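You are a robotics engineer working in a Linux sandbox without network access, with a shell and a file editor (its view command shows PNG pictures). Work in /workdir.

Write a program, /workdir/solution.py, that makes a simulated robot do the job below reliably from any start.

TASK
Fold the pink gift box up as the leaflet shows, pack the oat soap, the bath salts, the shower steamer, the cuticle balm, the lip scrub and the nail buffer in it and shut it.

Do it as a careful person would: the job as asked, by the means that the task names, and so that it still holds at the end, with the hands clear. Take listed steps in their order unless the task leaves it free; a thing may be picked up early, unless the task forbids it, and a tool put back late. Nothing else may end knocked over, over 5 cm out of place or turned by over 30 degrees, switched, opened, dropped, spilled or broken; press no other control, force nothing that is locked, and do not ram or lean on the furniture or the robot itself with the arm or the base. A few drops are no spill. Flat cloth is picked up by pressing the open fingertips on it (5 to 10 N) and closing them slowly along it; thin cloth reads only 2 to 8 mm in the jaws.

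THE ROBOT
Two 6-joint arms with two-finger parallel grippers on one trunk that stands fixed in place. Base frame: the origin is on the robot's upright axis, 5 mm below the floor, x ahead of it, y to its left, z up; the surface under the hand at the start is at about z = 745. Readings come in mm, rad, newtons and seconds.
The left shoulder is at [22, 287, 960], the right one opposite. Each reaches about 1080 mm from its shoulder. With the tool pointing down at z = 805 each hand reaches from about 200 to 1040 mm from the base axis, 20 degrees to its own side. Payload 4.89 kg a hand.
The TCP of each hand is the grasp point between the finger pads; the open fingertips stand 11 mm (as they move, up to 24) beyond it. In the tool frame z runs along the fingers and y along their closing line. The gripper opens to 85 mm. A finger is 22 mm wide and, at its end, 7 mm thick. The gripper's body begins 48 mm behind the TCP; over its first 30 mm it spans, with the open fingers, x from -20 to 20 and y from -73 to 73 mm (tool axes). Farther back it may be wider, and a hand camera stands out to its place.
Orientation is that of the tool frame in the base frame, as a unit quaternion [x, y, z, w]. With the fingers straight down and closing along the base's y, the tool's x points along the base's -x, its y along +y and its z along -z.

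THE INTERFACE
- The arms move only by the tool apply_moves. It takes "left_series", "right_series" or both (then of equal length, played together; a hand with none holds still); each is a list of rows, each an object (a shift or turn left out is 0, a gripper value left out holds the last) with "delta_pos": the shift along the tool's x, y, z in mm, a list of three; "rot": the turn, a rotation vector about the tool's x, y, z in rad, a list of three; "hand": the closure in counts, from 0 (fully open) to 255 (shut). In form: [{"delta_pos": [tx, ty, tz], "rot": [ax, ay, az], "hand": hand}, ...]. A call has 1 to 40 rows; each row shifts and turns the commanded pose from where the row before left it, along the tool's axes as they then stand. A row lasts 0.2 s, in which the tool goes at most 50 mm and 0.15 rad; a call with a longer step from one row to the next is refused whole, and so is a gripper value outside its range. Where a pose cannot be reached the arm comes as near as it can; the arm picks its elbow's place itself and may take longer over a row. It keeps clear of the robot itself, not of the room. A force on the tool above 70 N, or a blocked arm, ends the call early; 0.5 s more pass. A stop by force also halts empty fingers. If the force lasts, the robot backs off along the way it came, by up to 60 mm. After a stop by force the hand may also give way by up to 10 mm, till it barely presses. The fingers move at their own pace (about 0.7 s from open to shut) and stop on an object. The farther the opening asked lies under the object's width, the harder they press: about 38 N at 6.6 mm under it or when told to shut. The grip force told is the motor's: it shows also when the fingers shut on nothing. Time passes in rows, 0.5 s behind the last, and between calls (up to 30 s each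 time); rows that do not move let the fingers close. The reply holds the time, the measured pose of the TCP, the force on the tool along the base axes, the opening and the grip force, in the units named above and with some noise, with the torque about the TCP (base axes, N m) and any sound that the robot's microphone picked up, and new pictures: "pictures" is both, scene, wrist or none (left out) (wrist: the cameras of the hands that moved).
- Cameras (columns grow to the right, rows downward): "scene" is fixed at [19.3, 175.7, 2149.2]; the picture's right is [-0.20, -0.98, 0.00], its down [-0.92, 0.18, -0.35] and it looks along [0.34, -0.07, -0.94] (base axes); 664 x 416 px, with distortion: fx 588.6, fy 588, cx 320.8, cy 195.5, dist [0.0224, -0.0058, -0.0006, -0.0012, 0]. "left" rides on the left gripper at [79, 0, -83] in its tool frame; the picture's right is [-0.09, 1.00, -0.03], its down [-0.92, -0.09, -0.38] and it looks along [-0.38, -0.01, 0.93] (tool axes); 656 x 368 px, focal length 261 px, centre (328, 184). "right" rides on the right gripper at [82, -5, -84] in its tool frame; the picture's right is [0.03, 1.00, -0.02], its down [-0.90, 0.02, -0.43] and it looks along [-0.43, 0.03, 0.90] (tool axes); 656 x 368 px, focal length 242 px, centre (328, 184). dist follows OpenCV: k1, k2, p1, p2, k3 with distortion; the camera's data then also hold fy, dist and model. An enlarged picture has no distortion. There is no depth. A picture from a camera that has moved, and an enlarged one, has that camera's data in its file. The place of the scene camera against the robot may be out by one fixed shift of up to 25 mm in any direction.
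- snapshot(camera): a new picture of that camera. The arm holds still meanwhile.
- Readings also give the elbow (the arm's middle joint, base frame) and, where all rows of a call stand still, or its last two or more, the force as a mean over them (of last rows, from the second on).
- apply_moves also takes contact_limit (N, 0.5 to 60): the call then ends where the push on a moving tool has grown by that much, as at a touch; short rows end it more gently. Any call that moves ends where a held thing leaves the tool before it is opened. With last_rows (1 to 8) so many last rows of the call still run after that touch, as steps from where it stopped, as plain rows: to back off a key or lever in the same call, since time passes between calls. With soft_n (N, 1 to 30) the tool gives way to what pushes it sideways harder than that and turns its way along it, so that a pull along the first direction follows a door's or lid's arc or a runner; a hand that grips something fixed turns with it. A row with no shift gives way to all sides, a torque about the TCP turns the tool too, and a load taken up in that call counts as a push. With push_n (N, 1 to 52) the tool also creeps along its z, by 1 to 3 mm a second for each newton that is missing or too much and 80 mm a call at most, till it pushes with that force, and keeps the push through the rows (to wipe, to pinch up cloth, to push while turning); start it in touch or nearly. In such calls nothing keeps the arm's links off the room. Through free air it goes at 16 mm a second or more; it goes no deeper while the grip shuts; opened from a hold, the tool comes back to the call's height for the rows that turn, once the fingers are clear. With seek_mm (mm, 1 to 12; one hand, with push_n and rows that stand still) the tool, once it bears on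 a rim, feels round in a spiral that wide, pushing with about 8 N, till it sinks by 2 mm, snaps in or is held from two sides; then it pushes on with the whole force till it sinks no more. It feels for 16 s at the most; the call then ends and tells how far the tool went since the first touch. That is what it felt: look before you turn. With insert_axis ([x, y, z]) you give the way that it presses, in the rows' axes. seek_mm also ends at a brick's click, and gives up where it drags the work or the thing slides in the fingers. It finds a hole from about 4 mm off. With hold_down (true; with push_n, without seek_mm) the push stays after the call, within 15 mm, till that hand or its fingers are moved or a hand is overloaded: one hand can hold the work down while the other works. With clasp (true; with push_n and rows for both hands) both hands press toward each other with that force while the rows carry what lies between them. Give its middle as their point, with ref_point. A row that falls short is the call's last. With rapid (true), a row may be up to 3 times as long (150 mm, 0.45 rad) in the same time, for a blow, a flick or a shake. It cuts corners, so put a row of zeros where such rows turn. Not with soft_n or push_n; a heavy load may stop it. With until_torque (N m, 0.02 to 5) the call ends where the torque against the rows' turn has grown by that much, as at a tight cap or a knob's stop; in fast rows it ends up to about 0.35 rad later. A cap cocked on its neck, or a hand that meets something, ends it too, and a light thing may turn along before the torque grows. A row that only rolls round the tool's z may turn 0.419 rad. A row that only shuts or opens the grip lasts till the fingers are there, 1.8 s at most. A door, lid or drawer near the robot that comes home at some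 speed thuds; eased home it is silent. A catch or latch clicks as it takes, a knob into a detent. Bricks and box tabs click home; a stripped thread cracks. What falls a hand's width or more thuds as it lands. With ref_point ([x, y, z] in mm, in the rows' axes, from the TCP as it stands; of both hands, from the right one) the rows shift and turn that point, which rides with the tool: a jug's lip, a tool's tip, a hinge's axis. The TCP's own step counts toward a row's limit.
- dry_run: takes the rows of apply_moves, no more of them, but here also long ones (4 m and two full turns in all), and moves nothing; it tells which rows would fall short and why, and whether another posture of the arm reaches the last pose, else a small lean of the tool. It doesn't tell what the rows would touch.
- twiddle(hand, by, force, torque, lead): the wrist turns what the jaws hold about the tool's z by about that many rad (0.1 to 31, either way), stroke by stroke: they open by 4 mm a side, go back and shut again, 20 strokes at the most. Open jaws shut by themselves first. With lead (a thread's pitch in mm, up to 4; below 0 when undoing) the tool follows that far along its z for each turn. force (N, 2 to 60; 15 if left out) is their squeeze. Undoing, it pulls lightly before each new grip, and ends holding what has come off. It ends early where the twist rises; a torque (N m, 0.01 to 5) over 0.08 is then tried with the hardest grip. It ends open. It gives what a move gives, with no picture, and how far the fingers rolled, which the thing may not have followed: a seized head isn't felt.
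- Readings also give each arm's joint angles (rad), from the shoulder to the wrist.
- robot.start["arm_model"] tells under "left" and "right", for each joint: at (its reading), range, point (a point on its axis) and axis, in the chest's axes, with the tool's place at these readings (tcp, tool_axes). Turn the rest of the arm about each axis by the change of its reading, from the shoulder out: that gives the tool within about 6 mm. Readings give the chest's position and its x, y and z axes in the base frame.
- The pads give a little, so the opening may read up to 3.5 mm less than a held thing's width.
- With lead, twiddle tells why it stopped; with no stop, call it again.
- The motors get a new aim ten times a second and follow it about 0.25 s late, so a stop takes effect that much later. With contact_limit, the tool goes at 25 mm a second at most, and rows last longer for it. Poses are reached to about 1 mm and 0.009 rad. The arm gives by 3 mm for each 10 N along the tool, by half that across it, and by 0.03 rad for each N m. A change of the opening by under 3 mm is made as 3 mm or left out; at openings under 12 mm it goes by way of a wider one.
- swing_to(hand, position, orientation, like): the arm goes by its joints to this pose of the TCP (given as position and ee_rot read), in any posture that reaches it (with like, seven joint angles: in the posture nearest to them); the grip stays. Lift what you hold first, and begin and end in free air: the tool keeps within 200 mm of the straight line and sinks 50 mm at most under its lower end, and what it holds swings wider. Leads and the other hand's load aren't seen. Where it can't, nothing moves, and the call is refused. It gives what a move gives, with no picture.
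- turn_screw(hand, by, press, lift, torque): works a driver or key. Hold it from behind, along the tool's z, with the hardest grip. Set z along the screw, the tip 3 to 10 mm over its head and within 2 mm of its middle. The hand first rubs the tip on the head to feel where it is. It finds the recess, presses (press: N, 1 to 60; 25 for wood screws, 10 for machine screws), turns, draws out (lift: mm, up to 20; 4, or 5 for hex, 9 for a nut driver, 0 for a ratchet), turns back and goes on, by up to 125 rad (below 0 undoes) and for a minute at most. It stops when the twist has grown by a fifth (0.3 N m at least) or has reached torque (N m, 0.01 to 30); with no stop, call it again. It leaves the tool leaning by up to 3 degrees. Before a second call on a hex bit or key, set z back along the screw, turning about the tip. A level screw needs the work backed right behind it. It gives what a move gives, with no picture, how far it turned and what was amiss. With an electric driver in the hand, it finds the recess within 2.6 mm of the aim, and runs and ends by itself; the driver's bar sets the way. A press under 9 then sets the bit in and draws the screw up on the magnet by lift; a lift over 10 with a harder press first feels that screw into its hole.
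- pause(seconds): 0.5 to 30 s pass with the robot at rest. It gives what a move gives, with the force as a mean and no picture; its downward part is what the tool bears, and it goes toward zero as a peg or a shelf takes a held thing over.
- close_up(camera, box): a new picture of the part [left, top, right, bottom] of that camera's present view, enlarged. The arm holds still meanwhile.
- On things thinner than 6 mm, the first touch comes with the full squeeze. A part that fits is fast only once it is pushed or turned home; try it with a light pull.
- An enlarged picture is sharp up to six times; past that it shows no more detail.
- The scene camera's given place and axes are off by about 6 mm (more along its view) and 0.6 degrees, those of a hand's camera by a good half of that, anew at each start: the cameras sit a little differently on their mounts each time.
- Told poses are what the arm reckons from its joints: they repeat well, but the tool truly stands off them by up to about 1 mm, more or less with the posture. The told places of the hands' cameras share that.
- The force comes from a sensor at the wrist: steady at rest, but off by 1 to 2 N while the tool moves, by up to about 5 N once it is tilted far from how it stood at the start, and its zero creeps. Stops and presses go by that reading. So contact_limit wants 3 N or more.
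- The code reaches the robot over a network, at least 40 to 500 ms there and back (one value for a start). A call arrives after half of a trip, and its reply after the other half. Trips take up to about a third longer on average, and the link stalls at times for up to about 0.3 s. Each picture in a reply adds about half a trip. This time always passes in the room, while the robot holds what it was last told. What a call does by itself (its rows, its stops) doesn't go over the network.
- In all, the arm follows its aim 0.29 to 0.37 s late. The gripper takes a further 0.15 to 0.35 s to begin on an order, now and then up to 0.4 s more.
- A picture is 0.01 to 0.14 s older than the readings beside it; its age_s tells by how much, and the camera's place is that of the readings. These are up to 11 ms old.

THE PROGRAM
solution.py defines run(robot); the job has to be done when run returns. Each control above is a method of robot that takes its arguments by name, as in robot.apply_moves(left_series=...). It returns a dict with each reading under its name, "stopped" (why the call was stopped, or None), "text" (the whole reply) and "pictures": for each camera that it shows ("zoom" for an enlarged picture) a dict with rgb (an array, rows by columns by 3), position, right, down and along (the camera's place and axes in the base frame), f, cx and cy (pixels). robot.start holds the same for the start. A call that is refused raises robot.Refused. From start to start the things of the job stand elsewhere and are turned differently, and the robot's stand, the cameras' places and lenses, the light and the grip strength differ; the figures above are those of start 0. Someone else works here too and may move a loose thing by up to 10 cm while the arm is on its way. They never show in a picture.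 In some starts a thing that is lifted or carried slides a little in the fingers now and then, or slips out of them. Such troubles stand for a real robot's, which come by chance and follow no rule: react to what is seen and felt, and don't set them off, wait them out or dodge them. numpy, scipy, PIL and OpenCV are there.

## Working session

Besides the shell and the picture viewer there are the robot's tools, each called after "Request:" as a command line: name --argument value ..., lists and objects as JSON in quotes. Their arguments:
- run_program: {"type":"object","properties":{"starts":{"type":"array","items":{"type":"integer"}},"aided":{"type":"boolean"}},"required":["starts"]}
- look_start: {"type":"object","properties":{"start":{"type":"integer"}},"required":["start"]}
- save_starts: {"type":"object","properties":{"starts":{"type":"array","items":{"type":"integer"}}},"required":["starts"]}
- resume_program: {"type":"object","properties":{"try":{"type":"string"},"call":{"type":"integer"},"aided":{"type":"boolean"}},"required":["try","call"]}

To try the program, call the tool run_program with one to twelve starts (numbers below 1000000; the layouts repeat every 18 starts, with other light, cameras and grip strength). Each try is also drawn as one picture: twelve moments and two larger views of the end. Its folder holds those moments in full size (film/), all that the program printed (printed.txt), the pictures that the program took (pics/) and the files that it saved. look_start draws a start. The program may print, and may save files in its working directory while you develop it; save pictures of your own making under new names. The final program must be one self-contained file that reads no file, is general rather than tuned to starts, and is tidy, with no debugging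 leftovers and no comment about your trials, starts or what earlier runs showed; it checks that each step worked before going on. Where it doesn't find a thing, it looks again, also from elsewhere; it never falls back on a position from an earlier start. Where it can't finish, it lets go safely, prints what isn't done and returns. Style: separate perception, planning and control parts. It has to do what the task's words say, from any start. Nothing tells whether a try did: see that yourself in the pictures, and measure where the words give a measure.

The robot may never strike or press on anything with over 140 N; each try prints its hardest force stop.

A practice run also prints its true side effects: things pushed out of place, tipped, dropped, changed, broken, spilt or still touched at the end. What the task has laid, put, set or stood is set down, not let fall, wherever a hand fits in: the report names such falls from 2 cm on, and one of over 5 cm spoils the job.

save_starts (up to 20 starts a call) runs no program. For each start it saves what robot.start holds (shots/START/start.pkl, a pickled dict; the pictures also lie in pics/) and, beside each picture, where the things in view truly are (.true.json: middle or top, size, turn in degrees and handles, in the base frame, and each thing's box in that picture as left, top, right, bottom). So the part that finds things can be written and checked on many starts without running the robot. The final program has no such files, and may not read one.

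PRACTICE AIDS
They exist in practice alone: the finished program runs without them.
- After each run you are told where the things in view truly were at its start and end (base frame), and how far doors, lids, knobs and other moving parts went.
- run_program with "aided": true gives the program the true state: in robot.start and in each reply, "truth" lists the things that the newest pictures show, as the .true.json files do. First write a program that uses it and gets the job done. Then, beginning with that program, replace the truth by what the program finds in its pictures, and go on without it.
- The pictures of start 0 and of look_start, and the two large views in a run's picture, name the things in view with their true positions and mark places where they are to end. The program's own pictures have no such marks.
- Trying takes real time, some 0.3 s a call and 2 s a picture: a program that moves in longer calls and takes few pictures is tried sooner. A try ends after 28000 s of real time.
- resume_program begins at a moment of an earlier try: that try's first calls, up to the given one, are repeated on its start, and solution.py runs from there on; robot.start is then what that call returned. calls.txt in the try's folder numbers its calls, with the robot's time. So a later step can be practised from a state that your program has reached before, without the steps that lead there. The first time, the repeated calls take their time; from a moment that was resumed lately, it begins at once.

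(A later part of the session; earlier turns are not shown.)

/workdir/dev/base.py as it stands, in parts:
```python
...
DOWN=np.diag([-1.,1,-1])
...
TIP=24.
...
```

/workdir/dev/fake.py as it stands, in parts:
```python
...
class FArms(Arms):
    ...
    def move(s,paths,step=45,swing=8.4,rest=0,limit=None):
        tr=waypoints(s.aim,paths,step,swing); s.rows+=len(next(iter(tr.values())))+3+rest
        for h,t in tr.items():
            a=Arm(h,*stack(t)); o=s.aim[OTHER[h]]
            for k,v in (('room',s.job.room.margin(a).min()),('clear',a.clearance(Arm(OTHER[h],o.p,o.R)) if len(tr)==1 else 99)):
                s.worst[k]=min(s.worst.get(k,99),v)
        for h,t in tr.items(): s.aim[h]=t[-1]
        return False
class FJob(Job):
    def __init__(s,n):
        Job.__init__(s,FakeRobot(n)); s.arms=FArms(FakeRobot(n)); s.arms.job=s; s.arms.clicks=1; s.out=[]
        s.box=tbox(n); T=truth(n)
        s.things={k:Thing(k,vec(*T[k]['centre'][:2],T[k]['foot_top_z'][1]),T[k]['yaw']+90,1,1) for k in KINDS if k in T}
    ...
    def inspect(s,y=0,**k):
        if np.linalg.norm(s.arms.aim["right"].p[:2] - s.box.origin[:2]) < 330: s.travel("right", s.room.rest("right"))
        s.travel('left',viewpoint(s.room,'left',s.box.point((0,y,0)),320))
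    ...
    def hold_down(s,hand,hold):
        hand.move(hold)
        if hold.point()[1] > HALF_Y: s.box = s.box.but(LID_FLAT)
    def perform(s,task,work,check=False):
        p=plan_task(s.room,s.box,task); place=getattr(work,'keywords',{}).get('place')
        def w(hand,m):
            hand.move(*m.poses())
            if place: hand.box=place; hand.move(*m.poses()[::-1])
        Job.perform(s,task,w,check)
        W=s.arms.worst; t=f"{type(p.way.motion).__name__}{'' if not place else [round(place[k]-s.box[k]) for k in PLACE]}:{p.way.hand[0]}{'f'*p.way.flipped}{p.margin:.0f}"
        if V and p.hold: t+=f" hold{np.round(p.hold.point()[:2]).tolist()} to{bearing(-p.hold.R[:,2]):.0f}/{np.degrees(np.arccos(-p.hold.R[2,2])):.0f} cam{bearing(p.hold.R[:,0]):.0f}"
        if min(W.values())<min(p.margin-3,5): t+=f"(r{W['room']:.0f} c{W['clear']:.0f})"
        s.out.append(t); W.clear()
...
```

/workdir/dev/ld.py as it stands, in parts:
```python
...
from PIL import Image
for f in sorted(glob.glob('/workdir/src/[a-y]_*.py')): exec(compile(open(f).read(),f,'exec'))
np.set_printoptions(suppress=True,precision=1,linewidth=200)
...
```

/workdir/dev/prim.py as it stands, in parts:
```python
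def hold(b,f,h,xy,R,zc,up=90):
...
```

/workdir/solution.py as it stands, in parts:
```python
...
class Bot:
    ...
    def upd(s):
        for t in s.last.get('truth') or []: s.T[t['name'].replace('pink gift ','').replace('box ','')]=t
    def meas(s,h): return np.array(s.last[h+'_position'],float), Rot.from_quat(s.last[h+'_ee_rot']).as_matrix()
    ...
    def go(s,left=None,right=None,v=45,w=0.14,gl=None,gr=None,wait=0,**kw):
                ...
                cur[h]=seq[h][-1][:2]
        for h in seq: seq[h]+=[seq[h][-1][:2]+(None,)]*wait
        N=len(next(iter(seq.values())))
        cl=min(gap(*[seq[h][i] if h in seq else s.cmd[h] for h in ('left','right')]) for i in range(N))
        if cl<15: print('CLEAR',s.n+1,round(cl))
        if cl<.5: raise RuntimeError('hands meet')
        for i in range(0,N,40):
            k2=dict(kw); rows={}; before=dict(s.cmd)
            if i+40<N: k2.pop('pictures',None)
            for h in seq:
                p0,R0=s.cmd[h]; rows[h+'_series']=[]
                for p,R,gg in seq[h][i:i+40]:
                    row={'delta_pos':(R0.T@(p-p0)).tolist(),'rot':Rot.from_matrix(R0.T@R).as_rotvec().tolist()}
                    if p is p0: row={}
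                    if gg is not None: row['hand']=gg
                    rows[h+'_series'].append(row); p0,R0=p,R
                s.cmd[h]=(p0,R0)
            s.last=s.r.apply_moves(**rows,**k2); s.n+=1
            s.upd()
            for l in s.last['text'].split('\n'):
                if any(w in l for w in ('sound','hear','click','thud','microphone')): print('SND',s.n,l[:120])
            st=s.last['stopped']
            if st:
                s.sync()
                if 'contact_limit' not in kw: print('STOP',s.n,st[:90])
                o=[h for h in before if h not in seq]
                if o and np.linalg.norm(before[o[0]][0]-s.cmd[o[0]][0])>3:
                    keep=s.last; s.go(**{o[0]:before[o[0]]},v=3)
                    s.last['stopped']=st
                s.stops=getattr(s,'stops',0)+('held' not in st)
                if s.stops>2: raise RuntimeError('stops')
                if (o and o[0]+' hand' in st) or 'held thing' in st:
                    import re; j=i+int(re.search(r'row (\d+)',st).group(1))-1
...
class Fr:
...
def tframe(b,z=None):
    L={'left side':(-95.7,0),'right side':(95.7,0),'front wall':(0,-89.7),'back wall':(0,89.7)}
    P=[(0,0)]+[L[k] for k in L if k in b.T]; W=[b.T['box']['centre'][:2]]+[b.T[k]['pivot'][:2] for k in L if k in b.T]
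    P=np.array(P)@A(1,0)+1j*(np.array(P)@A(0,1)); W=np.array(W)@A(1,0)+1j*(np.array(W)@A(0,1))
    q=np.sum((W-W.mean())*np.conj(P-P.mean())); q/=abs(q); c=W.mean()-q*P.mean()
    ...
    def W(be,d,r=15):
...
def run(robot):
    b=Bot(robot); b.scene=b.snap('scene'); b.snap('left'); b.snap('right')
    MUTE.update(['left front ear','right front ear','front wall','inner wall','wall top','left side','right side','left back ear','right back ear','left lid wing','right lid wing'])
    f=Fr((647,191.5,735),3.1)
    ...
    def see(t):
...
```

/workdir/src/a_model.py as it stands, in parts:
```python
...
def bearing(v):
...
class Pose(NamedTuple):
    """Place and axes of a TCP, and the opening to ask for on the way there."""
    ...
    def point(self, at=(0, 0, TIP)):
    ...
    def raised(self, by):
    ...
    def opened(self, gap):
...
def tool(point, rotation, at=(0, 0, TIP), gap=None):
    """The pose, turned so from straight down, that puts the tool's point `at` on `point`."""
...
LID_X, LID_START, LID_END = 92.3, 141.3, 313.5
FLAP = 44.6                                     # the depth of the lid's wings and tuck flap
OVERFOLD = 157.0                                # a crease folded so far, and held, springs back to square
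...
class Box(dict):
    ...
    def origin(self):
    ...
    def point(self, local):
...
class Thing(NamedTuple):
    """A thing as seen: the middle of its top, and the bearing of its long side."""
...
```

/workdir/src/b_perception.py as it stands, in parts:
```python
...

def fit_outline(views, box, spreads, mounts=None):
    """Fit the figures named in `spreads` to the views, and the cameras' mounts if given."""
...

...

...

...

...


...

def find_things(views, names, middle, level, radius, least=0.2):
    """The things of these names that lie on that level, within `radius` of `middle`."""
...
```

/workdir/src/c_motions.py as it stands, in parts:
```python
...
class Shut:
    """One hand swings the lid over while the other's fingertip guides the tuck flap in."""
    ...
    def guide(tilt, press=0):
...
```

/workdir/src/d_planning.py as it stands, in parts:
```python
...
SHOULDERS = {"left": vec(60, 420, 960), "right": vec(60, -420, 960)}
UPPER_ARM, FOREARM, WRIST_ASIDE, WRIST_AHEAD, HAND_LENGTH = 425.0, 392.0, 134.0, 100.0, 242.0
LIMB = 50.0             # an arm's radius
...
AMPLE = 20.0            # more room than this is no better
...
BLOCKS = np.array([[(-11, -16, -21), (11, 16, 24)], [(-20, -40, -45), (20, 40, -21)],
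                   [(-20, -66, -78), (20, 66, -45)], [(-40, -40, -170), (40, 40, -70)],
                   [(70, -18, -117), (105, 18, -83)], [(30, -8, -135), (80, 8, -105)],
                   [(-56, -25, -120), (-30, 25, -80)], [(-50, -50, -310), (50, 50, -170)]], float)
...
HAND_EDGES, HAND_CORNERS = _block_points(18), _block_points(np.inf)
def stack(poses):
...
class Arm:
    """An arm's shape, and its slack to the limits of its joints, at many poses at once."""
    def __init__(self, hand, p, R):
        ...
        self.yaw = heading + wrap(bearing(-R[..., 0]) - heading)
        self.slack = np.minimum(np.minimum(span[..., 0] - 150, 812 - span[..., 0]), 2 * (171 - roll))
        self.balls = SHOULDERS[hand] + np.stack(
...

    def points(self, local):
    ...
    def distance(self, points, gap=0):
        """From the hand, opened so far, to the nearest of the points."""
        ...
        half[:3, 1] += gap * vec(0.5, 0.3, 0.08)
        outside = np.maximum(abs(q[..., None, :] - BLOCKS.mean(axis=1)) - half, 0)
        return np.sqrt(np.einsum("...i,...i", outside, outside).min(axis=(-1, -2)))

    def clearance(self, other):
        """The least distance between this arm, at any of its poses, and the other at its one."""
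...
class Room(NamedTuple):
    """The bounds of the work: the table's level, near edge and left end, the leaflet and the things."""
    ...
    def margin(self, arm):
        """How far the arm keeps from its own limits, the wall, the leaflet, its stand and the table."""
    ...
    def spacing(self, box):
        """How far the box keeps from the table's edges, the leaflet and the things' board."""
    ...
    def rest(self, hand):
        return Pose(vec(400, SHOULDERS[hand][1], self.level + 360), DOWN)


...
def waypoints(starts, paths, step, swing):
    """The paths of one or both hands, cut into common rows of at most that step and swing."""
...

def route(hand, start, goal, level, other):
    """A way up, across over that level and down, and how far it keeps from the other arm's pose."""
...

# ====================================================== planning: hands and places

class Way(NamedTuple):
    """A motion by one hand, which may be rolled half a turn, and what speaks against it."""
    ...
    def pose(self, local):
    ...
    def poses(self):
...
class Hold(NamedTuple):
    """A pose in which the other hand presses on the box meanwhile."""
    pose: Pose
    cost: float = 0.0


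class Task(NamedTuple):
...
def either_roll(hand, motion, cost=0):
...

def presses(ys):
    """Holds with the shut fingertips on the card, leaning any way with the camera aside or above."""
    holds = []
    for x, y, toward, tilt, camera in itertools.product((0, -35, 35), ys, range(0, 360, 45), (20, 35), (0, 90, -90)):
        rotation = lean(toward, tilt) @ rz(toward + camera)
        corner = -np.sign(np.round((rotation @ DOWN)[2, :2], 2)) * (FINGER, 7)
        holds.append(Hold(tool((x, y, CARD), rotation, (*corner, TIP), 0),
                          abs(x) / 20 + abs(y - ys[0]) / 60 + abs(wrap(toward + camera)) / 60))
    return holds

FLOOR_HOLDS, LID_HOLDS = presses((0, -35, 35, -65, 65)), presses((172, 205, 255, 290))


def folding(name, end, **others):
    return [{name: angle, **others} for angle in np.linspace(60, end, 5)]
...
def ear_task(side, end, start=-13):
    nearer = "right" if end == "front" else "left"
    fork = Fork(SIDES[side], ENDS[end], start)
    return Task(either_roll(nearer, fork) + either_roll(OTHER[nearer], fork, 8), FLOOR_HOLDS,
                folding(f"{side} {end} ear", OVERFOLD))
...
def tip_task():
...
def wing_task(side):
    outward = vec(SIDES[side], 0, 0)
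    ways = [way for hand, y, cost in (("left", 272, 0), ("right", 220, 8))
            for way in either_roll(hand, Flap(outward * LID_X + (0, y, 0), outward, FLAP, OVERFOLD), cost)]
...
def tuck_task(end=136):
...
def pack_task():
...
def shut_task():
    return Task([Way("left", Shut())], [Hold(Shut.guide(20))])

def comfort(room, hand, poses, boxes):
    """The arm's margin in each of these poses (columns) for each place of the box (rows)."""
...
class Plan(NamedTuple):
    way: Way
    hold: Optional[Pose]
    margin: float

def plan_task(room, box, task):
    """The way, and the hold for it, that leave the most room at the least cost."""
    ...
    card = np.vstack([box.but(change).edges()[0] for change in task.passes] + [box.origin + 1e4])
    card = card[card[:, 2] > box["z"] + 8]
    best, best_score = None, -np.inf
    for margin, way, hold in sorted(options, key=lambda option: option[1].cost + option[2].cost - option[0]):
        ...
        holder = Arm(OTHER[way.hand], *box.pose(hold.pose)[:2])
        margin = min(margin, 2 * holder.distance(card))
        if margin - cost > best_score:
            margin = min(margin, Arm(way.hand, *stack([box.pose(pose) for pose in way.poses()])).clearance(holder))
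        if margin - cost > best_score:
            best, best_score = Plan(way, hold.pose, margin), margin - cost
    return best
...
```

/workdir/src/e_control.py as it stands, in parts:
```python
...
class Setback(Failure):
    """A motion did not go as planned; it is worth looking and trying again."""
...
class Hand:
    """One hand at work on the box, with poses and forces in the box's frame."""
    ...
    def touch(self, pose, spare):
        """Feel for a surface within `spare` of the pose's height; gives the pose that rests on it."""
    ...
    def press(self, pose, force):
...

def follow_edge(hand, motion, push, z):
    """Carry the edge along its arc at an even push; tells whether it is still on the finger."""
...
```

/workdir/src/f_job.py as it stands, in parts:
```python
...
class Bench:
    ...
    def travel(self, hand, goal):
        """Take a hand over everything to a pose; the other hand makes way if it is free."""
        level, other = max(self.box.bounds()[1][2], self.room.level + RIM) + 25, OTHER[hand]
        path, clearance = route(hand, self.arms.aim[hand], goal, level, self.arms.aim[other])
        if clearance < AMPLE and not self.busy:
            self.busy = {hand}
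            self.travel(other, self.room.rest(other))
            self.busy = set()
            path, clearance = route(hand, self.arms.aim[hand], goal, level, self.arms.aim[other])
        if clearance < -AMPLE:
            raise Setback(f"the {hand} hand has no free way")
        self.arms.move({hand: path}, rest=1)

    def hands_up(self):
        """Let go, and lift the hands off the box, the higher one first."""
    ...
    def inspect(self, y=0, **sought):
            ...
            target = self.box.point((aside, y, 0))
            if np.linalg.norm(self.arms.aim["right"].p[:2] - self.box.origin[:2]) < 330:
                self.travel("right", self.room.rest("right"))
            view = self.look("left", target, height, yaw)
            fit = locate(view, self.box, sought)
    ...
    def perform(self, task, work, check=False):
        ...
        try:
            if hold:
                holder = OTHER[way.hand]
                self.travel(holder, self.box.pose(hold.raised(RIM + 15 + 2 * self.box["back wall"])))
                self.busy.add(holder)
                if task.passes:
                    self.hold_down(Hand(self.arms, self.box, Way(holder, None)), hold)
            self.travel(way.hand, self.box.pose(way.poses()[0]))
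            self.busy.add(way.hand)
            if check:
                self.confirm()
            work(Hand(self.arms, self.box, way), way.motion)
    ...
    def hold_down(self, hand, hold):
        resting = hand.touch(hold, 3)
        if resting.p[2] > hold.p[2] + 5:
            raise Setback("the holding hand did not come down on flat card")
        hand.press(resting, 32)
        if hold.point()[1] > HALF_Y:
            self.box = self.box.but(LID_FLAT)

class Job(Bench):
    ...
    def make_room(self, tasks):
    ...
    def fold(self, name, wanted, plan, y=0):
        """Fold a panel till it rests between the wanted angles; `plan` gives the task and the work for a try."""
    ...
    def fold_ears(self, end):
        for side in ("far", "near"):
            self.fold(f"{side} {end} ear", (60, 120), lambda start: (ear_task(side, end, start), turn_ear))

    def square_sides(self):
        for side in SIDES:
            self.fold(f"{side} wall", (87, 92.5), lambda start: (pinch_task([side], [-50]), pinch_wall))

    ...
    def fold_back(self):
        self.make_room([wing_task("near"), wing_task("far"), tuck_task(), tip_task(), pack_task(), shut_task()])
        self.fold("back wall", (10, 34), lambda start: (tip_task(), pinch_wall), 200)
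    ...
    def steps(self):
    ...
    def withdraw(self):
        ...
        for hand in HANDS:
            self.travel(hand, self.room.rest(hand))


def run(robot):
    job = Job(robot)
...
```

```bash
cd /workdir && python3 - <<'E'
p='dev/fake.py'; s=open(p).read()
s=s.replace("""                s.worst[k]=min(s.worst.get(k,99),v)
""","""                s.worst[k]=min(s.worst.get(k,99),v)
                if V and v<3:
                    O=Arm(OTHER[h],o.p,o.R); As=[Arm(h,q.p,q.R) for q in t]
                    i=int(np.argmin([s.job.room.margin(x) if k=='room' else x.clearance(O) for x in As])); x=As[i]
                    D=np.linalg.norm(x.balls[:,None]-O.balls,axis=-1)
                    s.job.out.append(f"  {k} {v:.0f} {h} row{i}/{len(t)} p{x.p.round()} yaw{x.yaw:.0f} slack{x.slack:.0f} other{o.p.round()} limbs{D.min()-100:.0f}{np.unravel_index(D.argmin(),D.shape)[0]},{np.unravel_index(D.argmin(),D.shape)[1]} hh{x.distance(O.points(HAND_EDGES)):.0f} hb{x.distance(O.balls[1:])-50:.0f} bh{O.distance(x.balls[1:])-50:.0f}")
""")
open(p,'w').write(s)
E
for n in 0 1 7; do python3 dev/fake.py $n -v | tail -n +9 | uniq | head -22; done
```

```text
Roll:r20 hold[0.0,29.0] to90/35 cam180
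  clear 0 left row16/39 p[571. 331. 794.] yaw-22 slack258 other[510. 237. 771.] limbs731,0 hh0 hb177 bh64
Fork:l0 hold[0.0,7.0] to-90/20 cam180
Fork:l17 hold[28.0,-42.0] to45/20 cam-135
  clear -25 right row13/14 p[409. 205. 877.] yaw-98 slack25 other[571. 239. 967.] limbs114,1 hh27 hb45 bh-25
Pinch:r20(r14 c-25)
FAIL the left hand has no free way 7s rows=1132
  clear 0 left row16/39 p[752. 292. 784.] yaw-21 slack218 other[692. 197. 761.] limbs821,0 hh0 hb168 bh73
Fork:l0 hold[0.0,7.0] to-90/20 cam180
Fork:l16 hold[35.0,-25.0] to-90/20 cam90
Pinch[-40,-40,0]:l20
  clear -6 right row13/14 p[551. 123. 867.] yaw-97 slack35 other[713. 159. 957.] limbs374,1 hh27 hb47 bh-6
Pinch:r20(r35 c-6)
  clear -14 left row0/15 p[ 713.  159. 1000.] yaw-0 slack106 other[551. 123. 867.] limbs721,4 hh50 hb-14 bh82
Flap:l20 hold[0.0,179.0] to-90/20 cam180(r3 c-14)
  room -18 right row4/24 p[ 673.  328. 1007.] yaw-7 slack-18 other[ 400.  420. 1095.] limbs2271,0 hh144 hb276 bh188
Flap:lf20 hold[0.0,179.0] to-90/20 cam180(r-18 c23)
  room -18 right row4/24 p[ 673.  328. 1007.] yaw-7 slack-18 other[ 400.  420. 1095.] limbs2271,0 hh144 hb276 bh188
Flap:l20 hold[0.0,179.0] to-90/20 cam180(r-18 c38)
  room -21 right row4/24 p[ 673.  328. 1017.] yaw-7 slack-21 other[ 400.  420. 1095.] limbs2231,0 hh140 hb275 bh185
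balm73/0
steamer72/0
scrub72/0
buffer73/0
salts71/0
soap73/0
Shut:l20 hold[0.0,-90.0] to-90/20 cam-90(r-21 c65) 6s rows=1957
Fork:r20 hold[0.0,29.0] to90/35 cam180
FrontLift:r20 hold[-10.0,0.0] to-0/20 cam180
Pinch:l20
Roll:r20 hold[0.0,29.0] to90/35 cam180
  clear 0 left row16/39 p[464. 201. 786.] yaw-17 slack196 other[411. 102. 763.] limbs930,0 hh0 hb170 bh99
Fork:l0 hold[0.0,7.0] to-90/20 cam180
Fork:l16 hold[35.0,-25.0] to-90/20 cam90
Pinch[0,0,8]:l20
  clear -6 right row13/14 p[320.  48. 869.] yaw-85 slack46 other[472. 104. 959.] limbs484,1 hh28 hb71 bh-6
Pinch:r20(r44 c-6)
  clear -11 left row0/13 p[ 472.  104. 1002.] yaw0 slack276 other[320.  48. 869.] limbs801,4 hh48 hb-11 bh100
FAIL the near wing rests at 0 degrees 24s rows=1377
```

```bash
cd /workdir && python3 - <<'E'
p='src/d_planning.py'; s=open(p).read()
a=s.index('def route('); b=s.index('# ====================================================== planning: hands')
s=s[:a]+'''def route(room, hand, start, goal, level, other):
    """A way up, across over that level and down, and how far it keeps from the other arm's pose."""
    def lifted(pose, z):
        return pose.raised(max(0, z - Arm(hand, pose.p, pose.R).points(HAND_CORNERS)[:, 2].min())).opened(None)

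    def along(poses):
        return Arm(hand, *stack(waypoints({hand: poses[0]}, {hand: poses[1:]}, 30, 6)[hand]))

    upright = rz(Arm(hand, *stack([start, goal])).yaw.mean()) @ DOWN
    obstacle, options = Arm(OTHER[hand], other.p, other.R), []
    for aside, extra in itertools.product((0, 120), (0, 80, 200)):
        first, last = lifted(start, level + extra), lifted(goal, level + extra)
        middle = (first.p + last.p) / 2 + (0, aside * np.sign(SHOULDERS[hand][1]), 0)
        for between in [[]] + [[Pose(middle, R)] for R in (upright, first.R, last.R)]:
            path = [first, *between, last.opened(goal.gap), goal]
            clearance = along([start] + path).clearance(obstacle)
            lack = min(clearance - AMPLE, 0) + min(room.margin(along(path[:-1])).min(), 0)
            if lack == 0:
                return path, clearance
            options.append((lack - 0.1 * len(options), path, clearance))
    return max(options, key=lambda option: option[0])[1:]


'''+s[b:]
s=s.replace("2 * (171 - roll)","5 * (171 - roll)")
s=s.replace('''        outside = np.maximum(abs(q[..., None, :] - BLOCKS.mean(axis=1)) - half, 0)
        return np.sqrt(np.einsum("...i,...i", outside, outside).min(axis=(-1, -2)))
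''','''        outside = np.maximum(abs(q[..., None, :] - BLOCKS.mean(axis=1)) - half, 0)
        return np.sqrt(np.einsum("...i,...i", outside, outside).min(axis=(-1, -2)))
''')
s=s.replace('''    """A pose in which the other hand presses on the box meanwhile."""
    pose: Pose
    cost: float = 0.0
''','''    """A pose in which the other hand presses on the box meanwhile."""
    pose: Pose
    force: float
    cost: float = 0.0
''')
s=s.replace("(*corner, TIP), 0),\n","(*corner, TIP), 0), 32,\n")
s=s.replace('''presses((172, 205, 255, 290))
''','''presses((172, 205, 255, 290))
RIM_HOLDS = [Hold(tool((x, 2.5 - HALF_Y, RIM), rz(yaw), gap=0), 12, abs(x) / 30 + abs(yaw - 90) / 45)
             for x in (0, -55, 55) for yaw in (90, 0, -90)]
''')
s=s.replace('''    nearer = "right" if end == "front" else "left"
''','''    nearer, holds = ("right", FLOOR_HOLDS) if end == "front" else ("left", RIM_HOLDS)
''').replace("either_roll(OTHER[nearer], fork, 8), FLOOR_HOLDS,","either_roll(OTHER[nearer], fork, 8), holds,")
s=s.replace("[Hold(Shut.guide(20))]","[Hold(Shut.guide(20), 0)]")
s=s.replace("    hold: Optional[Pose]\n","    hold: Optional[Hold]\n").replace("Plan(way, hold.pose, margin)","Plan(way, hold, margin)")
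s=s.replace('''        margin = min(margin, 2 * holder.distance(card))
        if margin - cost > best_score:
            margin = min(margin, Arm(way.hand, *stack([box.pose(pose) for pose in way.poses()])).clearance(holder))
''','''        margin = min(margin, 4 * (holder.distance(card) - 6))
        if margin - cost > best_score:
            worker = Arm(way.hand, *stack([box.pose(pose) for pose in way.poses()]))
            margin = min(margin, 2 * (worker.clearance(holder) - 11))
''')
open(p,'w').write(s)
p='src/f_job.py'; s=open(p).read()
s=s.replace("route(hand, self.arms","route(self.room, hand, self.arms")
s=s.replace('''        if clearance < -AMPLE:
            raise Setback''','''        if clearance <= 0:
            raise Setback''')
s=s.replace('''            if hold:
                holder = OTHER[way.hand]
                self.travel(holder, self.box.pose(hold.raised(RIM + 15 + 2 * self.box["back wall"])))
                self.busy.add(holder)
                if task.passes:
                    self.hold_down(Hand(self.arms, self.box, Way(holder, None)), hold)
''','''            holder = OTHER[way.hand]
            if hold:
                self.travel(holder, self.box.pose(hold.pose.raised(RIM + 15 + 3 * self.box["back wall"])))
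                self.busy.add(holder)
                if hold.force:
                    self.hold_down(Hand(self.arms, self.box, Way(holder, None)), hold)
            else:
                self.park(holder)
''')
s=s.replace('''        resting = hand.touch(hold, 3)
        if resting.p[2] > hold.p[2] + 5:
            raise Setback("the holding hand did not come down on flat card")
        hand.press(resting, 32)
        if hold.point()[1] > HALF_Y:
''','''        resting = hand.touch(hold.pose, 3)
        if resting.p[2] > hold.pose.p[2] + 5:
            raise Setback("the holding hand did not come down on flat card")
        hand.press(resting, hold.force)
        if hold.pose.point()[1] > HALF_Y:
''')
s=s.replace('''            self.travel(other, self.room.rest(other))
''','''            self.park(other)
''')
s=s.replace('''    def hands_up(self):''','''    def park(self, hand):
        if np.linalg.norm(self.arms.aim[hand].p - self.room.rest(hand).p) > 20:
            self.travel(hand, self.room.rest(hand))

    def hands_up(self):''')
s=s.replace('''            if np.linalg.norm(self.arms.aim["right"].p[:2] - self.box.origin[:2]) < 330:
                self.travel("right", self.room.rest("right"))
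''','''            self.park("right")
''').replace('''            self.travel(hand, self.room.rest(hand))


def run''','''            self.park(hand)


def run''')
open(p,'w').write(s)
p='dev/fake.py'; s=open(p).read()
s=s.replace('''if np.linalg.norm(s.arms.aim["right"].p[:2] - s.box.origin[:2]) < 330: s.travel("right", s.room.rest("right"))''',"s.park('right')")
s=s.replace("hand.move(hold)\n        if hold.point()","hand.move(hold.pose)\n        if hold.pose.point()").replace("p.hold.point()","p.hold.pose.point()").replace("p.hold.R","p.hold.pose.R")
open(p,'w').write(s)
E
cat > dev/fakeall.sh <<'E'
cd /workdir; (python3 dev/fake.py 0 1 2 3 4 5 6 7 8 > /tmp/o1 2>&1 &  python3 dev/fake.py 9 10 11 12 13 14 15 16 17 > /tmp/o2 2>&1; wait); cat /tmp/o1 /tmp/o2 | uniq | sed -E 's/(Flap|Fork|Pinch|FrontLift|Roll|Shut):([lr]f?)(20|1[0-9]) /\2 /g; s/[a-z]+(6[5-9]|7[0-9])\/0 //g; s/Pinch\[/[/g'
E
bash dev/fakeall.sh
```

```text
0 l lf r r r l l r Fork:l-19 Fork:l-19 [-40,0,0]:l20 Pinch:r20(r22 c0) FAIL the right hand has no free way 5s rows=1060
1 l lf r r r l l r Fork:l-19 Fork:l-19 [-40,-40,0]:l20 r l lf l Shut:l20(r5 c60) 5s rows=1787
2 l [-40,0,8]:l20 lf Fork:r-18 r r l l r Fork:l-19 Fork:l-19 [0,-80,0]:l20 r l lf l scrub70/12 salts54/0 Shut:l20(r-2 c61) 6s rows=1839
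3 l lf r r r l l r Fork:l-19 Fork:l-19 r l lf l steamer69/12 l 6s rows=1752
4 l lf r r r l l r Fork:l-19 Fork:l-19 [20,0,0]:l20 r [0,-120,-24]:l20 l [0,0,8]:l20 lf l salts58/0 l 8s rows=1793
5 l lf r r r l l r Fork:l-19 Fork:l-19 [-40,0,0]:l20 Pinch:r20(r31 c0) FAIL the right hand has no free way 5s rows=1058
6 l [-20,0,0]:l20 lf r r r l l r Fork:l-19 Fork:l-19 [60,-80,8]:l20 r l lf l l 5s rows=1704
setback: the right hand has no free way
7 lf [80,0,-8]:l20 l r r r l l r Fork:l-19 Fork:l-19 [0,0,8]:l20 r FAIL the near wing rests at 0 degrees 24s rows=1241
8 r Flap:rf-3 r r r l l r Fork:l-19 Fork:l-19 [-40,-40,0]:l20 r FAIL the hands have no room 13s rows=1074
9 l [-40,0,-8]:l20 lf r r r l l r Fork:l-19 Fork:l-19 [0,-40,0]:l20 r l lf l l 5s rows=1797
10 l [-40,0,0]:l20 lf r r r l l r Fork:l-19 Fork:l-19 [-20,-40,8]:l20 r l lf l scrub70/12 l 5s rows=1842
11 r [-20,0,0]:l20 rf r r r l l r Fork:l-19 [60,-40,8]:l20 Fork:l-19 [0,0,8]:l20 r FAIL the hands have no room 12s rows=1178
12 r [-80,-40,-16]:l20 lf r r r l l r Fork:l-19 Fork:l-19 r l lf l buffer70/12 balm62/24 Shut:l6 6s rows=1740
13 l [-60,-40,8]:l20 lf FAIL the hands have no room 2s rows=234
14 rf [0,0,8]:l20 r r r r l l r Fork:l-19 [20,-40,0]:l20 Fork:l-19 [0,0,8]:l20 r FAIL the hands have no room 10s rows=1159
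15 l [20,0,0]:l20 lf r r r l l r Fork:l-19 Fork:l-19 r [100,-80,-8]:l20 l [-40,0,0]:l20 lf l l 10s rows=1769
16 l lf r r r l l r Fork:l-19 Fork:l-19 [60,0,0]:l20 r l lf l l 6s rows=1723
17 r lf Fork:r6 r r l l r Fork:l-19 [40,-40,0]:l20 Fork:l-19 r FAIL the hands have no room 15s rows=1076
```

```bash
cd /workdir && python3 - <<'E'
p='src/d_planning.py'; s=open(p).read()
s=s.replace('''    card = card[card[:, 2] > box["z"] + 8]
''','').replace("holder.distance(card) - 6","holder.distance(card[card[:, 2] > box[\"z\"] + hold.pose.point()[2] + 3]) - 6")
s=s.replace("def presses(ys):","def presses(ys, xs=(0, -35, 35)):").replace("itertools.product((0, -35, 35), ys,","itertools.product(xs, ys,")
s=s.replace("abs(x) / 20 + abs(y - ys[0]) / 60","abs(x) / 20 + abs(y - ys[0]) / 60")
s=s.replace('''RIM_HOLDS =''','''FRONT_HOLDS = presses((-165,), (-70, 70))
RIM_HOLDS =''',1).replace('("right", FLOOR_HOLDS) if end','("right", FLOOR_HOLDS + FRONT_HOLDS) if end')
open(p,'w').write(s)
E
for n in 0 7 ; do python3 dev/fake.py $n -v | tail -n +12 | uniq | head -12; done; cat > /tmp/t.py <<'E'
import sys; sys.argv=['x']
__name__='x'
exec(open('dev/fake.py').read())
for n in (8,17,14):
    j=FJob(n)
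    try:
        for name,f in j.steps()[1:7]: f()
    except Failure: pass
    b=j.box; print(n,[round(b[k]) for k in PLACE], j.room.spacing(b))
    t=wing_task('near')
    print([(w.hand,w.flipped,round(comfort(j.room,w.hand,w.poses(),[b]).min())) for w in t.ways])
    p=plan_task(j.room,b,t); print(p.way.hand,p.way.flipped,p.margin,p.hold.pose.point())
    x=Arm(p.way.hand,*stack([b.pose(q) for q in p.way.poses()])); O=Arm(OTHER[p.way.hand],*b.pose(p.hold.pose)[:2])
    D=np.linalg.norm(x.balls[:,:,None]-O.balls,axis=-1); print(x.slack,D.min()-100,np.unravel_index(D.argmin(),D.shape),x.distance(O.points(HAND_EDGES)).min(),x.distance(O.balls[1:]).min()-50,O.distance(x.balls[:,1:]).min()-50)
E
python3 /tmp/t.py
```

```text
  clear 0 right row10/14 p[369. 235. 880.] yaw-106 slack45 other[ 400.  420. 1105.] limbs1610,1 hh0 hb130 bh102
Pinch:r20(r22 c0)
FAIL the right hand has no free way 5s rows=1060
Pinch:l20
Roll:r20 hold[0.0,29.0] to90/35 cam180
Fork:l11 hold[-55.0,-87.0] to-180/0 cam-90
Fork:l20 hold[0.0,-87.0] to-180/0 cam-90
Pinch[0,0,8]:l20
Pinch:r20
FAIL the near wing rests at 0 degrees 23s rows=1241
8 [427, 189, -4] [48.9 59.5 23.7 60.9]
[('left', False, -48), ('left', True, -48), ('right', False, 20), ('right', True, 20)]
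right False -31.857844587108104 [ -9.  255.    7.8]
[44.3 52.  30.1 32.3 36.6] -4.928922293554052 (np.int64(0), np.int64(1), np.int64(11)) 0.0 3.4656262018834596 111.39928412528849
17 [457, 193, 14] [44.2 59.  34.2 26.6]
[('left', False, -98), ('left', True, -98), ('right', False, 20), ('right', True, 20)]
right False -45.090124946981916 [ 28.6 211.4   7.8]
[100.6 110.3  64.8  70.4  81.5] -11.545062473490958 (np.int64(0), np.int64(1), np.int64(11)) 13.909019736847966 -7.8535130290095125 58.95832337009023
14 [403, 145, 4] [51.8 63.3 68.1 32.6]
[('left', False, -102), ('left', True, -102), ('right', False, 20), ('right', True, 20)]
right False -53.093350996031035 [ 24.7 172.    5.3]
[120.5 129.7  99.3 102.6 109. ] -11.709893989230068 (np.int64(0), np.int64(1), np.int64(11)) 0.0 -15.546675498015517 39.68831646035687
```

```bash
cd /workdir && python3 - <<'E'
p='src/d_planning.py'; s=open(p).read()
s=s.replace("return Pose(vec(400, SHOULDERS[hand][1], self.level + 360), DOWN)","return Pose(RESTS[hand] + (0, 0, self.level), DOWN)")
s=s.replace("UPPER_ARM, FOREARM,",'RESTS = {"left": vec(500, 480, 430), "right": vec(430, -300, 360)}\nUPPER_ARM, FOREARM,',1)
s=s.replace("presses((172, 205, 255, 290))","presses((172, 215, 255, 290), (0, -35, 35, -65, 65))")
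s=s.replace('(("left", 272, 0), ("right", 220, 8))','(("left", 272, 0), ("left", 215, 3), ("right", 215, 8))')
open(p,'w').write(s)
p='src/f_job.py'; s=open(p).read()
s=s.replace('''        for side in SIDES:
            self.fold(f"{side} wing"''','''        for side in ("far", "near"):
            self.fold(f"{side} wing"''').replace('self.make_room([wing_task("near"), wing_task("far"), tuck_task(), tip_task(), pack_task(), shut_task()])','self.make_room([tip_task(), wing_task("near"), wing_task("far"), tuck_task(), pack_task(), shut_task()])')
open(p,'w').write(s)
E
bash dev/fakeall.sh
```

```text
0 l lf r r r l l r Fork:l-10 l [-40,0,0]:l20 r lf l l l 6s rows=1759
1 l lf r r r l l r l l [-40,-40,0]:l20 r lf l l Shut:l20(r5 c60) 5s rows=1716
2 l [-40,0,8]:l20 lf l r r l l r l l [0,-80,0]:l20 r lf l l scrub70/12 salts54/0 Shut:l20(r-2 c61) 5s rows=1771
3 l lf r r r l l r l l r lf l l steamer69/12 l 5s rows=1697
4 l lf r r r l l r l l [60,-80,0]:l20 r lf l l salts59/0 l 5s rows=1677
5 l lf r r r l l r l l [-40,0,0]:l20 r lf l l Shut:l20(r1 c53) 4s rows=1731
6 l [-20,0,0]:l20 lf r r r l l r l l [60,-80,8]:l20 r lf l l l 5s rows=1671
7 lf [80,0,-8]:l20 l r r r l l r l l [0,0,8]:l20 r lf [0,-40,-24]:l20 l l buffer62/12 l 8s rows=1783
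8 r Flap:rf-3 r r r l l r l l [-40,-40,0]:l20 r lf [20,0,-8]:l20 l l l 9s rows=1742
9 l [-40,0,-8]:l20 lf r r r l l r l l [0,-40,0]:l20 r lf l l l 5s rows=1738
10 l [-40,0,0]:l20 lf r r r l l r l l [-20,-40,8]:l20 r lf l l scrub70/12 l 5s rows=1774
11 r [-20,0,0]:l20 rf r r r l l r l [60,-40,8]:l20 l [0,0,8]:l20 r lf [20,40,-16]:l20 l l l 11s rows=1860
12 r [-80,-40,-16]:l20 lf r r r l l r l l r lf l l buffer70/12 balm62/24 Shut:l6 5s rows=1689
13 l [-60,-40,8]:l20 lf l r r l l [20,-40,-16]:l20 r Fork:l-1 l [-20,-40,16]:l20 l lf [80,0,16]:l20 Flap:l-14 [20,-40,0]:l20(r-8 c23) Flap:l7(r3 c35) salts47/24 balm67/24 soap68/12 buffer34/24 scrub67/24 steamer70/12 [-20,0,-8]:l20(r-23 c73) Shut:l20(r1 c60) 8s rows=1918
14 Flap:rf20(r1 c24) [0,0,8]:l20 r r r r l l r l [20,-40,0]:l20 l [0,0,8]:l20 r lf FAIL the hands have no room 15s rows=1238
15 l [20,0,0]:l20 lf r r r l l r l l r lf [40,0,-24]:l20 l Flap:l20(r-1 c21) Shut:l4(r-4 c39) 10s rows=1704
16 l lf r r r l l r l l r lf Flap:r6 l l 10s rows=1623
17 r lf Fork:r6 r r l l r l [40,-40,0]:l20 l r lf [0,0,-24]:l20 l l l 14s rows=1762
```

```bash
cd /workdir && cat > src/z_dev.py <<'E'


# ---------------------------------------------------------------- dev only
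import pickle, base64, traceback, builtins
from PIL import Image
np.set_printoptions(suppress=True, precision=1, linewidth=200)
STATE = None; UNTIL = 99
class Spy:
    def __init__(s, r): s.r = r; s.start = r.start; s.Refused = r.Refused; s.n = 0; s.T = {}; s.t = 0; s.N = {}
    def __getattr__(s, name):
        def f(**k):
            s.n += 1; o = getattr(s.r, name)(**k); s.t = o.get('time', s.t)
            if o.get('pictures'):
                for t in o.get('truth') or []:
                    key = t['name'].replace('pink gift ', '').replace('box ', ''); s.T[key] = t; s.N[key] = s.n
            if o.get('stopped') and not ('contact_limit' in k and s.n > 12 and 'contact' in o['stopped']): log('  STOP', o['stopped'][:150])
            for l in o['text'].split('\n'):
                if l.startswith('heard') or (name == 'apply_moves' and not re.match(r'(time|left_|right_|chest|stopped|$)', l)): log('  TXT', l[:200])
            return o
        return f
def log(*a):
    with open('log.txt', 'a') as f: builtins.print(f'{SPY.n}@{SPY.t:.0f}', *a, file=f)
def print(*a): log(*a)
NAMES = {k: k.replace('near', 'left').replace('far', 'right') for k in PANELS}
NAMES.update({'near wall': 'left side', 'far wall': 'right side', 'near wing': 'left lid wing', 'far wing': 'right lid wing', 'tuck flap': 'lid flap'})
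def tplace():
    T = {k: t for k, t in SPY.T.items() if SPY.N[k] >= SPY.n - 1}
    L = {'left side': (-95.7, 0), 'right side': (95.7, 0), 'front wall': (0, -89.7), 'back wall': (0, 89.7)}
    P = [L[k] for k in L if k in T]; W = [T[k]['pivot'][:2] for k in L if k in T]
    if 'box' in T: P += [(0, 0)]; W += [T['box']['centre'][:2]]
    if len(P) < 2: return None
    P = np.array(P) @ (1, 1j); W = np.array(W) @ (1, 1j)
    q = np.sum((W - W.mean()) * np.conj(P - P.mean())); q /= abs(q); c = W.mean() - q * P.mean()
    return vec(c.real, c.imag, np.degrees(np.angle(q)))
def compare(box):
    t = tplace(); e = vec(*[box[k] for k in PLACE])
    o = f"at{e.round().astype(int).tolist()}" + ('' if t is None else f" err{(e - t).round(1).tolist()}")
    for k in PANELS:
        tv = SPY.T.get(NAMES[k], {}).get('now') if SPY.N.get(NAMES[k], -9) >= SPY.n - 1 else None
        if (abs(box[k]) > 1.5 or abs(tv or 0) > 1.5) and not (abs(box[k] - 90) < 1.5 and abs((90 if tv is None else tv) - 90) < 2.5):
            o += f" {''.join(w[0] for w in k.split())}{'g' * ('wing' in k)}={box[k]:.0f}" + ('' if tv is None else f'/{tv:.0f}')
    return o.replace(', ', ',')
def hook(name, after=None, before=None, owner=None):
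    f = getattr(owner, name) if owner else globals()[name]
    def g(*a, **k):
        if before: before(*a, **k)
        r = f(*a, **k)
        if after: after(r, *a, **k)
        return r
    setattr(owner, name, g) if owner else globals().__setitem__(name, g)
def state(j): return dict(box=dict(j.box), mounts=j.mounts, room=tuple(j.room), things={k: tuple(t) for k, t in j.things.items()}, clicks=j.arms.clicks, n=SPY.n)
def keep(name, o):
    with open(name + '.pkl', 'ab') as f: pickle.dump(o, f)
hook('locate', lambda r, v, b, s: (log(f'look {r.points} {r.share:.2f}', compare(r.box)), keep('looks', dict(n=SPY.n, box=dict(b), sought=s, fit=dict(r.box), mounts=JOB.mounts, T={k: t for k, t in SPY.T.items() if SPY.N[k] == SPY.n}))))
hook('confirm', lambda r, j: log(f'  confirm {LAST[0].points} {LAST[0].share:.2f}', compare(LAST[0].box)), owner=Bench)
LAST = [None]
hook('fit_outline', lambda r, *a: LAST.__setitem__(0, r))
hook('follow_edge', lambda r, h, m, p, z: log(f'  lift {r} push{p:.1f} z{z:.1f}'))
hook('find_things', lambda r, *a: log('  things', ' '.join(f"{k.split()[1]}:{t.score:.2f}" + (f"{(t.top[:2] - SPY.T[k]['centre'][:2]).round().astype(int).tolist()}" if k in SPY.T else '') for k, t in r.items()).replace(', ', ',')))
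hook('touch', lambda r, h, p, s: log(f'  touch {h.name} {r.p[2] - p.p[2]:.1f}'), owner=Hand)
def _plan(j, task, work, check=False):
    p = plan_task(j.room, j.box, task); h = p.hold and p.hold.pose
    keep('states', dict(state(j), step=None))
    log(f"{type(p.way.motion).__name__} {p.way.hand}{' flip' * p.way.flipped} m{p.margin:.0f}" + (f" hold{h.point()[:2].round()} to{bearing(-h.R[:, 2]):.0f}/{np.degrees(np.arccos(-h.R[2, 2])):.0f} cam{bearing(h.R[:, 0]):.0f}" if h else ''))
hook('perform', before=_plan, owner=Bench)
hook('survey', lambda r, j: log('survey', compare(j.box), f"z{j.box['z']:.1f}", SPY.T.get('box', {}).get('centre'), j.mounts, f"far{j.room.far - j.box['x']:.0f}"), owner=Bench)
_run, _steps = run, Job.steps
def steps(j):
    global JOB; JOB = j; first = 0
    if STATE:
        s = pickle.loads(base64.b64decode(STATE)); first = s['step']; SPY.n = s['n']
        j.box, j.mounts, j.room, j.things, j.arms.clicks = Box(s['box']), s['mounts'], Room(*s['room']), {k: Thing(*t) for k, t in s['things'].items()}, s['clicks']
    def one(i, f):
        log(f'STEP {i}'); keep('states', dict(state(j), step=i)); f()
    return [(n, partial(one, i, f)) for i, (n, f) in enumerate(_steps(j))][first:UNTIL]
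Job.steps = steps
def run(robot):
    global SPY; SPY = Spy(robot)
    try: _run(SPY)
    except Exception: log(traceback.format_exc()[-900:])
    builtins.print(open('log.txt').read()[-200:])
E
cat > dev/mk.py <<'E'
"""mk.py [final] | [until=N] [from=RUN:STEP[:CALL]]"""
import sys,glob,pickle,base64
A=dict((a.split('=')+[1])[:2] for a in sys.argv[1:])
s='\n'.join(open(f).read().rstrip('\n')+'\n\n' for f in sorted(glob.glob('/workdir/src/[a-y]_*.py'))).rstrip('\n')+'\n'
def loadall(p):
    o=[]
    with open(p,'rb') as f:
        try:
            while 1: o.append(pickle.load(f))
        except EOFError: return o
if 'final' not in A:
    z=open('/workdir/src/z_dev.py').read(); st=None
    if 'from' in A:
        r,k,*c=A['from'].split(':'); S=loadall(f'/workdir/runs/{r}/states.pkl')
        S=[x for x in S if (x['n']==int(c[0]) if c else x['step']==int(k))][0]; S['step']=int(k); print('call',S['n'])
        st=base64.b64encode(pickle.dumps(S)).decode()
    s+=z.replace('STATE = None; UNTIL = 99',f"STATE = {st!r}; UNTIL = {A.get('until',99)}")
    if 'extra' in A: s+=open(A['extra']).read()
open('/workdir/solution.py','w').write(s); compile(s,'s','exec')
E
python3 dev/mk.py until=3
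```

```text
(no output)
```

Request:
run_program --starts '[9]' --aided true

```text
start 9: the program ran to its end; ended at 345 s after 149 calls; force stops 0; side effects: none; picture: runs/053_start9/film.png
truly, at the start (base frame, mm): pink gift box middle [640.0, 192.0, 736.0], turned 6.0 degrees; oat soap middle [556.0, -88.0, 752.0], turned 32.0 degrees; pink gift box inside top [639.0, 193.0, 737.0], turned 6.0 degrees; bath salts middle [559.0, -170.0, 754.0], turned 64.0 degrees; shower steamer middle [621.0, -116.0, 753.0], turned -39.0 degrees; cuticle balm middle [635.0, -201.0, 751.0], turned 93.0 degrees; lip scrub middle [730.0, -97.0, 753.0], turned -72.0 degrees; nail buffer middle [740.0, -189.0, 752.0], turned 29.0 degrees; gift board middle [639.0, -139.0, 738.0], turned -98.0 degrees; pink gift box left side middle [518.0, 179.0, 736.0], turned to 0.0 degrees (shut 90.0, open 0.0); pink gift box left back ear middle [507.0, 294.0, 736.0], turned to 0.0 degrees (shut 90.0, open 0.0); pink gift box back wall middle [628.0, 307.0, 736.0], turned to -0.0 degrees (shut 90.0, open 0.0); pink gift box left front ear middle [530.0, 64.0, 736.0], turned to -0.0 degrees (shut 90.0, open 0.0); pink gift box front wall middle [651.0, 77.0, 736.0], turned to -0.0 degrees (shut 90.0, open 0.0); pink gift box left lid wing middle [503.0, 411.0, 736.0], turned to 0.0 degrees (shut 90.0, open 0.0); pink gift box wall top middle [654.0, 48.0, 736.0], turned to -0.0 degrees (shut 90.0, open 0.0)
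truly, at the end (base frame, mm): pink gift box middle [606.0, 192.0, 736.0], turned 5.0 degrees; oat soap middle [556.0, -88.0, 752.0], turned 32.0 degrees; pink gift box inside top [606.0, 193.0, 737.0], turned 5.0 degrees; bath salts middle [559.0, -170.0, 754.0], turned 64.0 degrees; shower steamer middle [621.0, -116.0, 753.0], turned -39.0 degrees; cuticle balm middle [635.0, -201.0, 751.0], turned 93.0 degrees; lip scrub middle [730.0, -97.0, 753.0], turned -72.0 degrees; nail buffer middle [740.0, -189.0, 752.0], turned 29.0 degrees; pink gift box left lid wing middle [475.0, 413.0, 736.0], turned to 0.0 degrees (shut 90.0, open 0.0); pink gift box lid flap middle [580.0, 526.0, 736.0], turned to 0.0 degrees (shut 90.0, open 0.0); pink gift box lid middle [588.0, 419.0, 736.0], turned to -0.0 degrees (shut 90.0, open 0.0); pink gift box left back ear middle [489.0, 295.0, 762.0], turned to -26.5 degrees (shut 90.0, open 0.0); gift board middle [639.0, -139.0, 738.0], turned -98.0 degrees
truly, parts that move: pink gift box left side turns from 90 (shut) to 0 (open) degrees: 0 at the start, 0 to 154.9 on the way, 89.6 at the end; pink gift box left back ear turns from 90 (shut) to 0 (open) degrees: 0 at the start, -50.2 to 0 on the way, -26.5 at the end; pink gift box back wall turns from 90 (shut) to 0 (open) degrees: -0 at the start, -0 to -0 on the way, 0 at the end; pink gift box left front ear turns from 90 (shut) to 0 (open) degrees: -0 at the start, -50.2 to -0 on the way, -26.5 at the end; pink gift box front wall turns from 90 (shut) to 0 (open) degrees: -0 at the start, -0 to -0 on the way, 0 at the end; pink gift box left lid wing turns from 90 (shut) to 0 (open) degrees: 0 at the start, 0 to 0 on the way, 0 at the end; pink gift box wall top turns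 from 90 (shut) to 0 (open) degrees: -0 at the start, -0 to -0 on the way, -0 at the end; pink gift box right side turns from 90 (shut) to 0 (open) degrees: 0 at the start, 0 to 155 on the way, 92.6 at the end
190,5] err[-0.1,-1.3,0.4] nw=93/90 nfe=94/-26 nbe=-25 fw=93/93 ffe=99/-27 fbe=22/-27
148@341 done: turn the front ears in
149@345   TXT left joints allow a turn about the tool's z of: [2.618, -3.491]
```

```bash
cd /workdir && grep -v "joints allow" runs/053_start9/log.txt | cut -c1-230; ls runs/053_start9/pics | grep png | tr '\n' ' '
```

```text
0@0 STEP 0
4@6 Probe left m20
7@14   STOP stopped in row 8 (left hand): the force on the tool changed by as much as was asked; the commanded pose now lies on the row's line, as far along as th
7@14   touch left -0.2
25@47   things soap:1.31[1,-1] salts:1.01[0,1] steamer:0.72[0,1] buffer:0.67[-1,1] balm:0.56[2,1] scrub:0.52[1,0]
25@47 survey at[640,190,6] err[0.2,-1.7,0.4] z735.4 [640.0, 192.0, 736.0] {'left': array([ 0. ,  0. , -0.5,  3.2, -0.6,  0.8]), 'right': array([-0.1,  0.2, -0.4,  0.7,  0.6,  0.5])} far163
25@47 done: find the blank and the things
25@47 STEP 1
25@47 Flap left m20 hold[  0. -29.] to-90/35 cam180
28@58   STOP stopped in row 5 (right hand): the force on the tool changed by as much as was asked; the commanded pose now lies on the row's line, as far along as t
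28@58   touch right -0.9
32@62   confirm 141 0.57 at[639,192,6] err[-0.2,0.1,0.4]
46@81   lift False push8.0 z0.3
57@96   lift True push10.7 z0.7
65@129 look 214 0.96 at[645,191,4] err[0.2,-1.1,0.6] nw=93/93 nfe=19/-26 nbe=-24
65@129 Pinch left m20
67@134   confirm 77 0.65 at[650,192,4] err[5.4,-0.6,-0.0] nw=93/93 nfe=19/-26 nbe=-24/-26
75@150 look 185 0.83 at[606,191,5] err[-0.0,-1.1,0.4] nw=93/90 nfe=21/-26 nbe=-25
75@150 Flap left flip m20 hold[  0. -29.] to-90/35 cam180
78@159   STOP stopped in row 5 (right hand): the force on the tool changed by as much as was asked; the commanded pose now lies on the row's line, as far along as t
78@159   touch right -1.3
83@165 setback: the box is not where it was
86@172 look 183 0.85 at[605,191,5] err[-0.7,-0.6,0.2] nw=93/90 nfe=21/-26 nbe=-24
86@172 Flap left flip m20 hold[  0. -29.] to-90/35 cam180
89@181   STOP stopped in row 5 (right hand): the force on the tool changed by as much as was asked; the commanded pose now lies on the row's line, as far along as t
89@181   touch right -1.2
93@185   confirm 94 0.46 at[606,191,5] err[-0.1,-2.0,0.3] nw=93/90 nfe=21/-26 nbe=-24
105@202   lift True push3.3 z-1.9
113@235 look 167 0.81 at[604,192,5] err[-0.5,-1.3,0.3] nw=93/90 nfe=22/-26 nbe=-24 fw=92/93 ffe=19/-27 fbe=22/-27
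113@235 done: fold the side walls up
113@235 STEP 2
113@235 Fork right m20 hold[-35.  59.] to90/35 cam180
116@245   STOP stopped in row 5 (left hand): the force on the tool changed by as much as was asked; the commanded pose now lies on the row's line, as far along as th
117@246   touch left -1.5
121@251   confirm 164 0.62 at[604,192,5] err[-1.6,-0.7,0.5] nw=93/90 nfe=22 nbe=-24/-26 fw=92 ffe=19/-27 fbe=22/-27
131@290 look 179 0.84 at[606,191,5] err[-0.1,-1.0,0.5] nw=93/90 nfe=21/-26 nbe=-24 fw=93/93 ffe=99/-27 fbe=22/-27
131@290 Fork right m20 hold[ 0. 29.] to90/35 cam180
134@298   STOP stopped in row 5 (left hand): the force on the tool changed by as much as was asked; the commanded pose now lies on the row's line, as far along as th
134@298   touch left -1.6
138@303   confirm 73 0.48 at[606,191,6] err[-0.3,-1.4,0.9] nw=93/90 nfe=21/-26 nbe=-24/-26 fw=93/93 ffe=99 fbe=22/-27
148@341 look 179 0.85 at[606,190,5] err[-0.1,-1.3,0.4] nw=93/90 nfe=94/-26 nbe=-25 fw=93/93 ffe=99/-27 fbe=22/-27
148@341 done: turn the front ears in
000_left.png 000_right.png 000_scene.png 005_left.png 013_left.png 015_left.png 018_left.png 022_right.png 024_right.png 027_right.png 029_right.png 032_right.png 040_left.png 042_right.png 083_left.png 086_left.png 096_left.png 103_left.png 104_right.png 109_left.png 116_left.png 117_right.png 140_left.png 148_left.png 149_right.png 161_left.png 168_left.png 169_right.png 181_left.png 
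```

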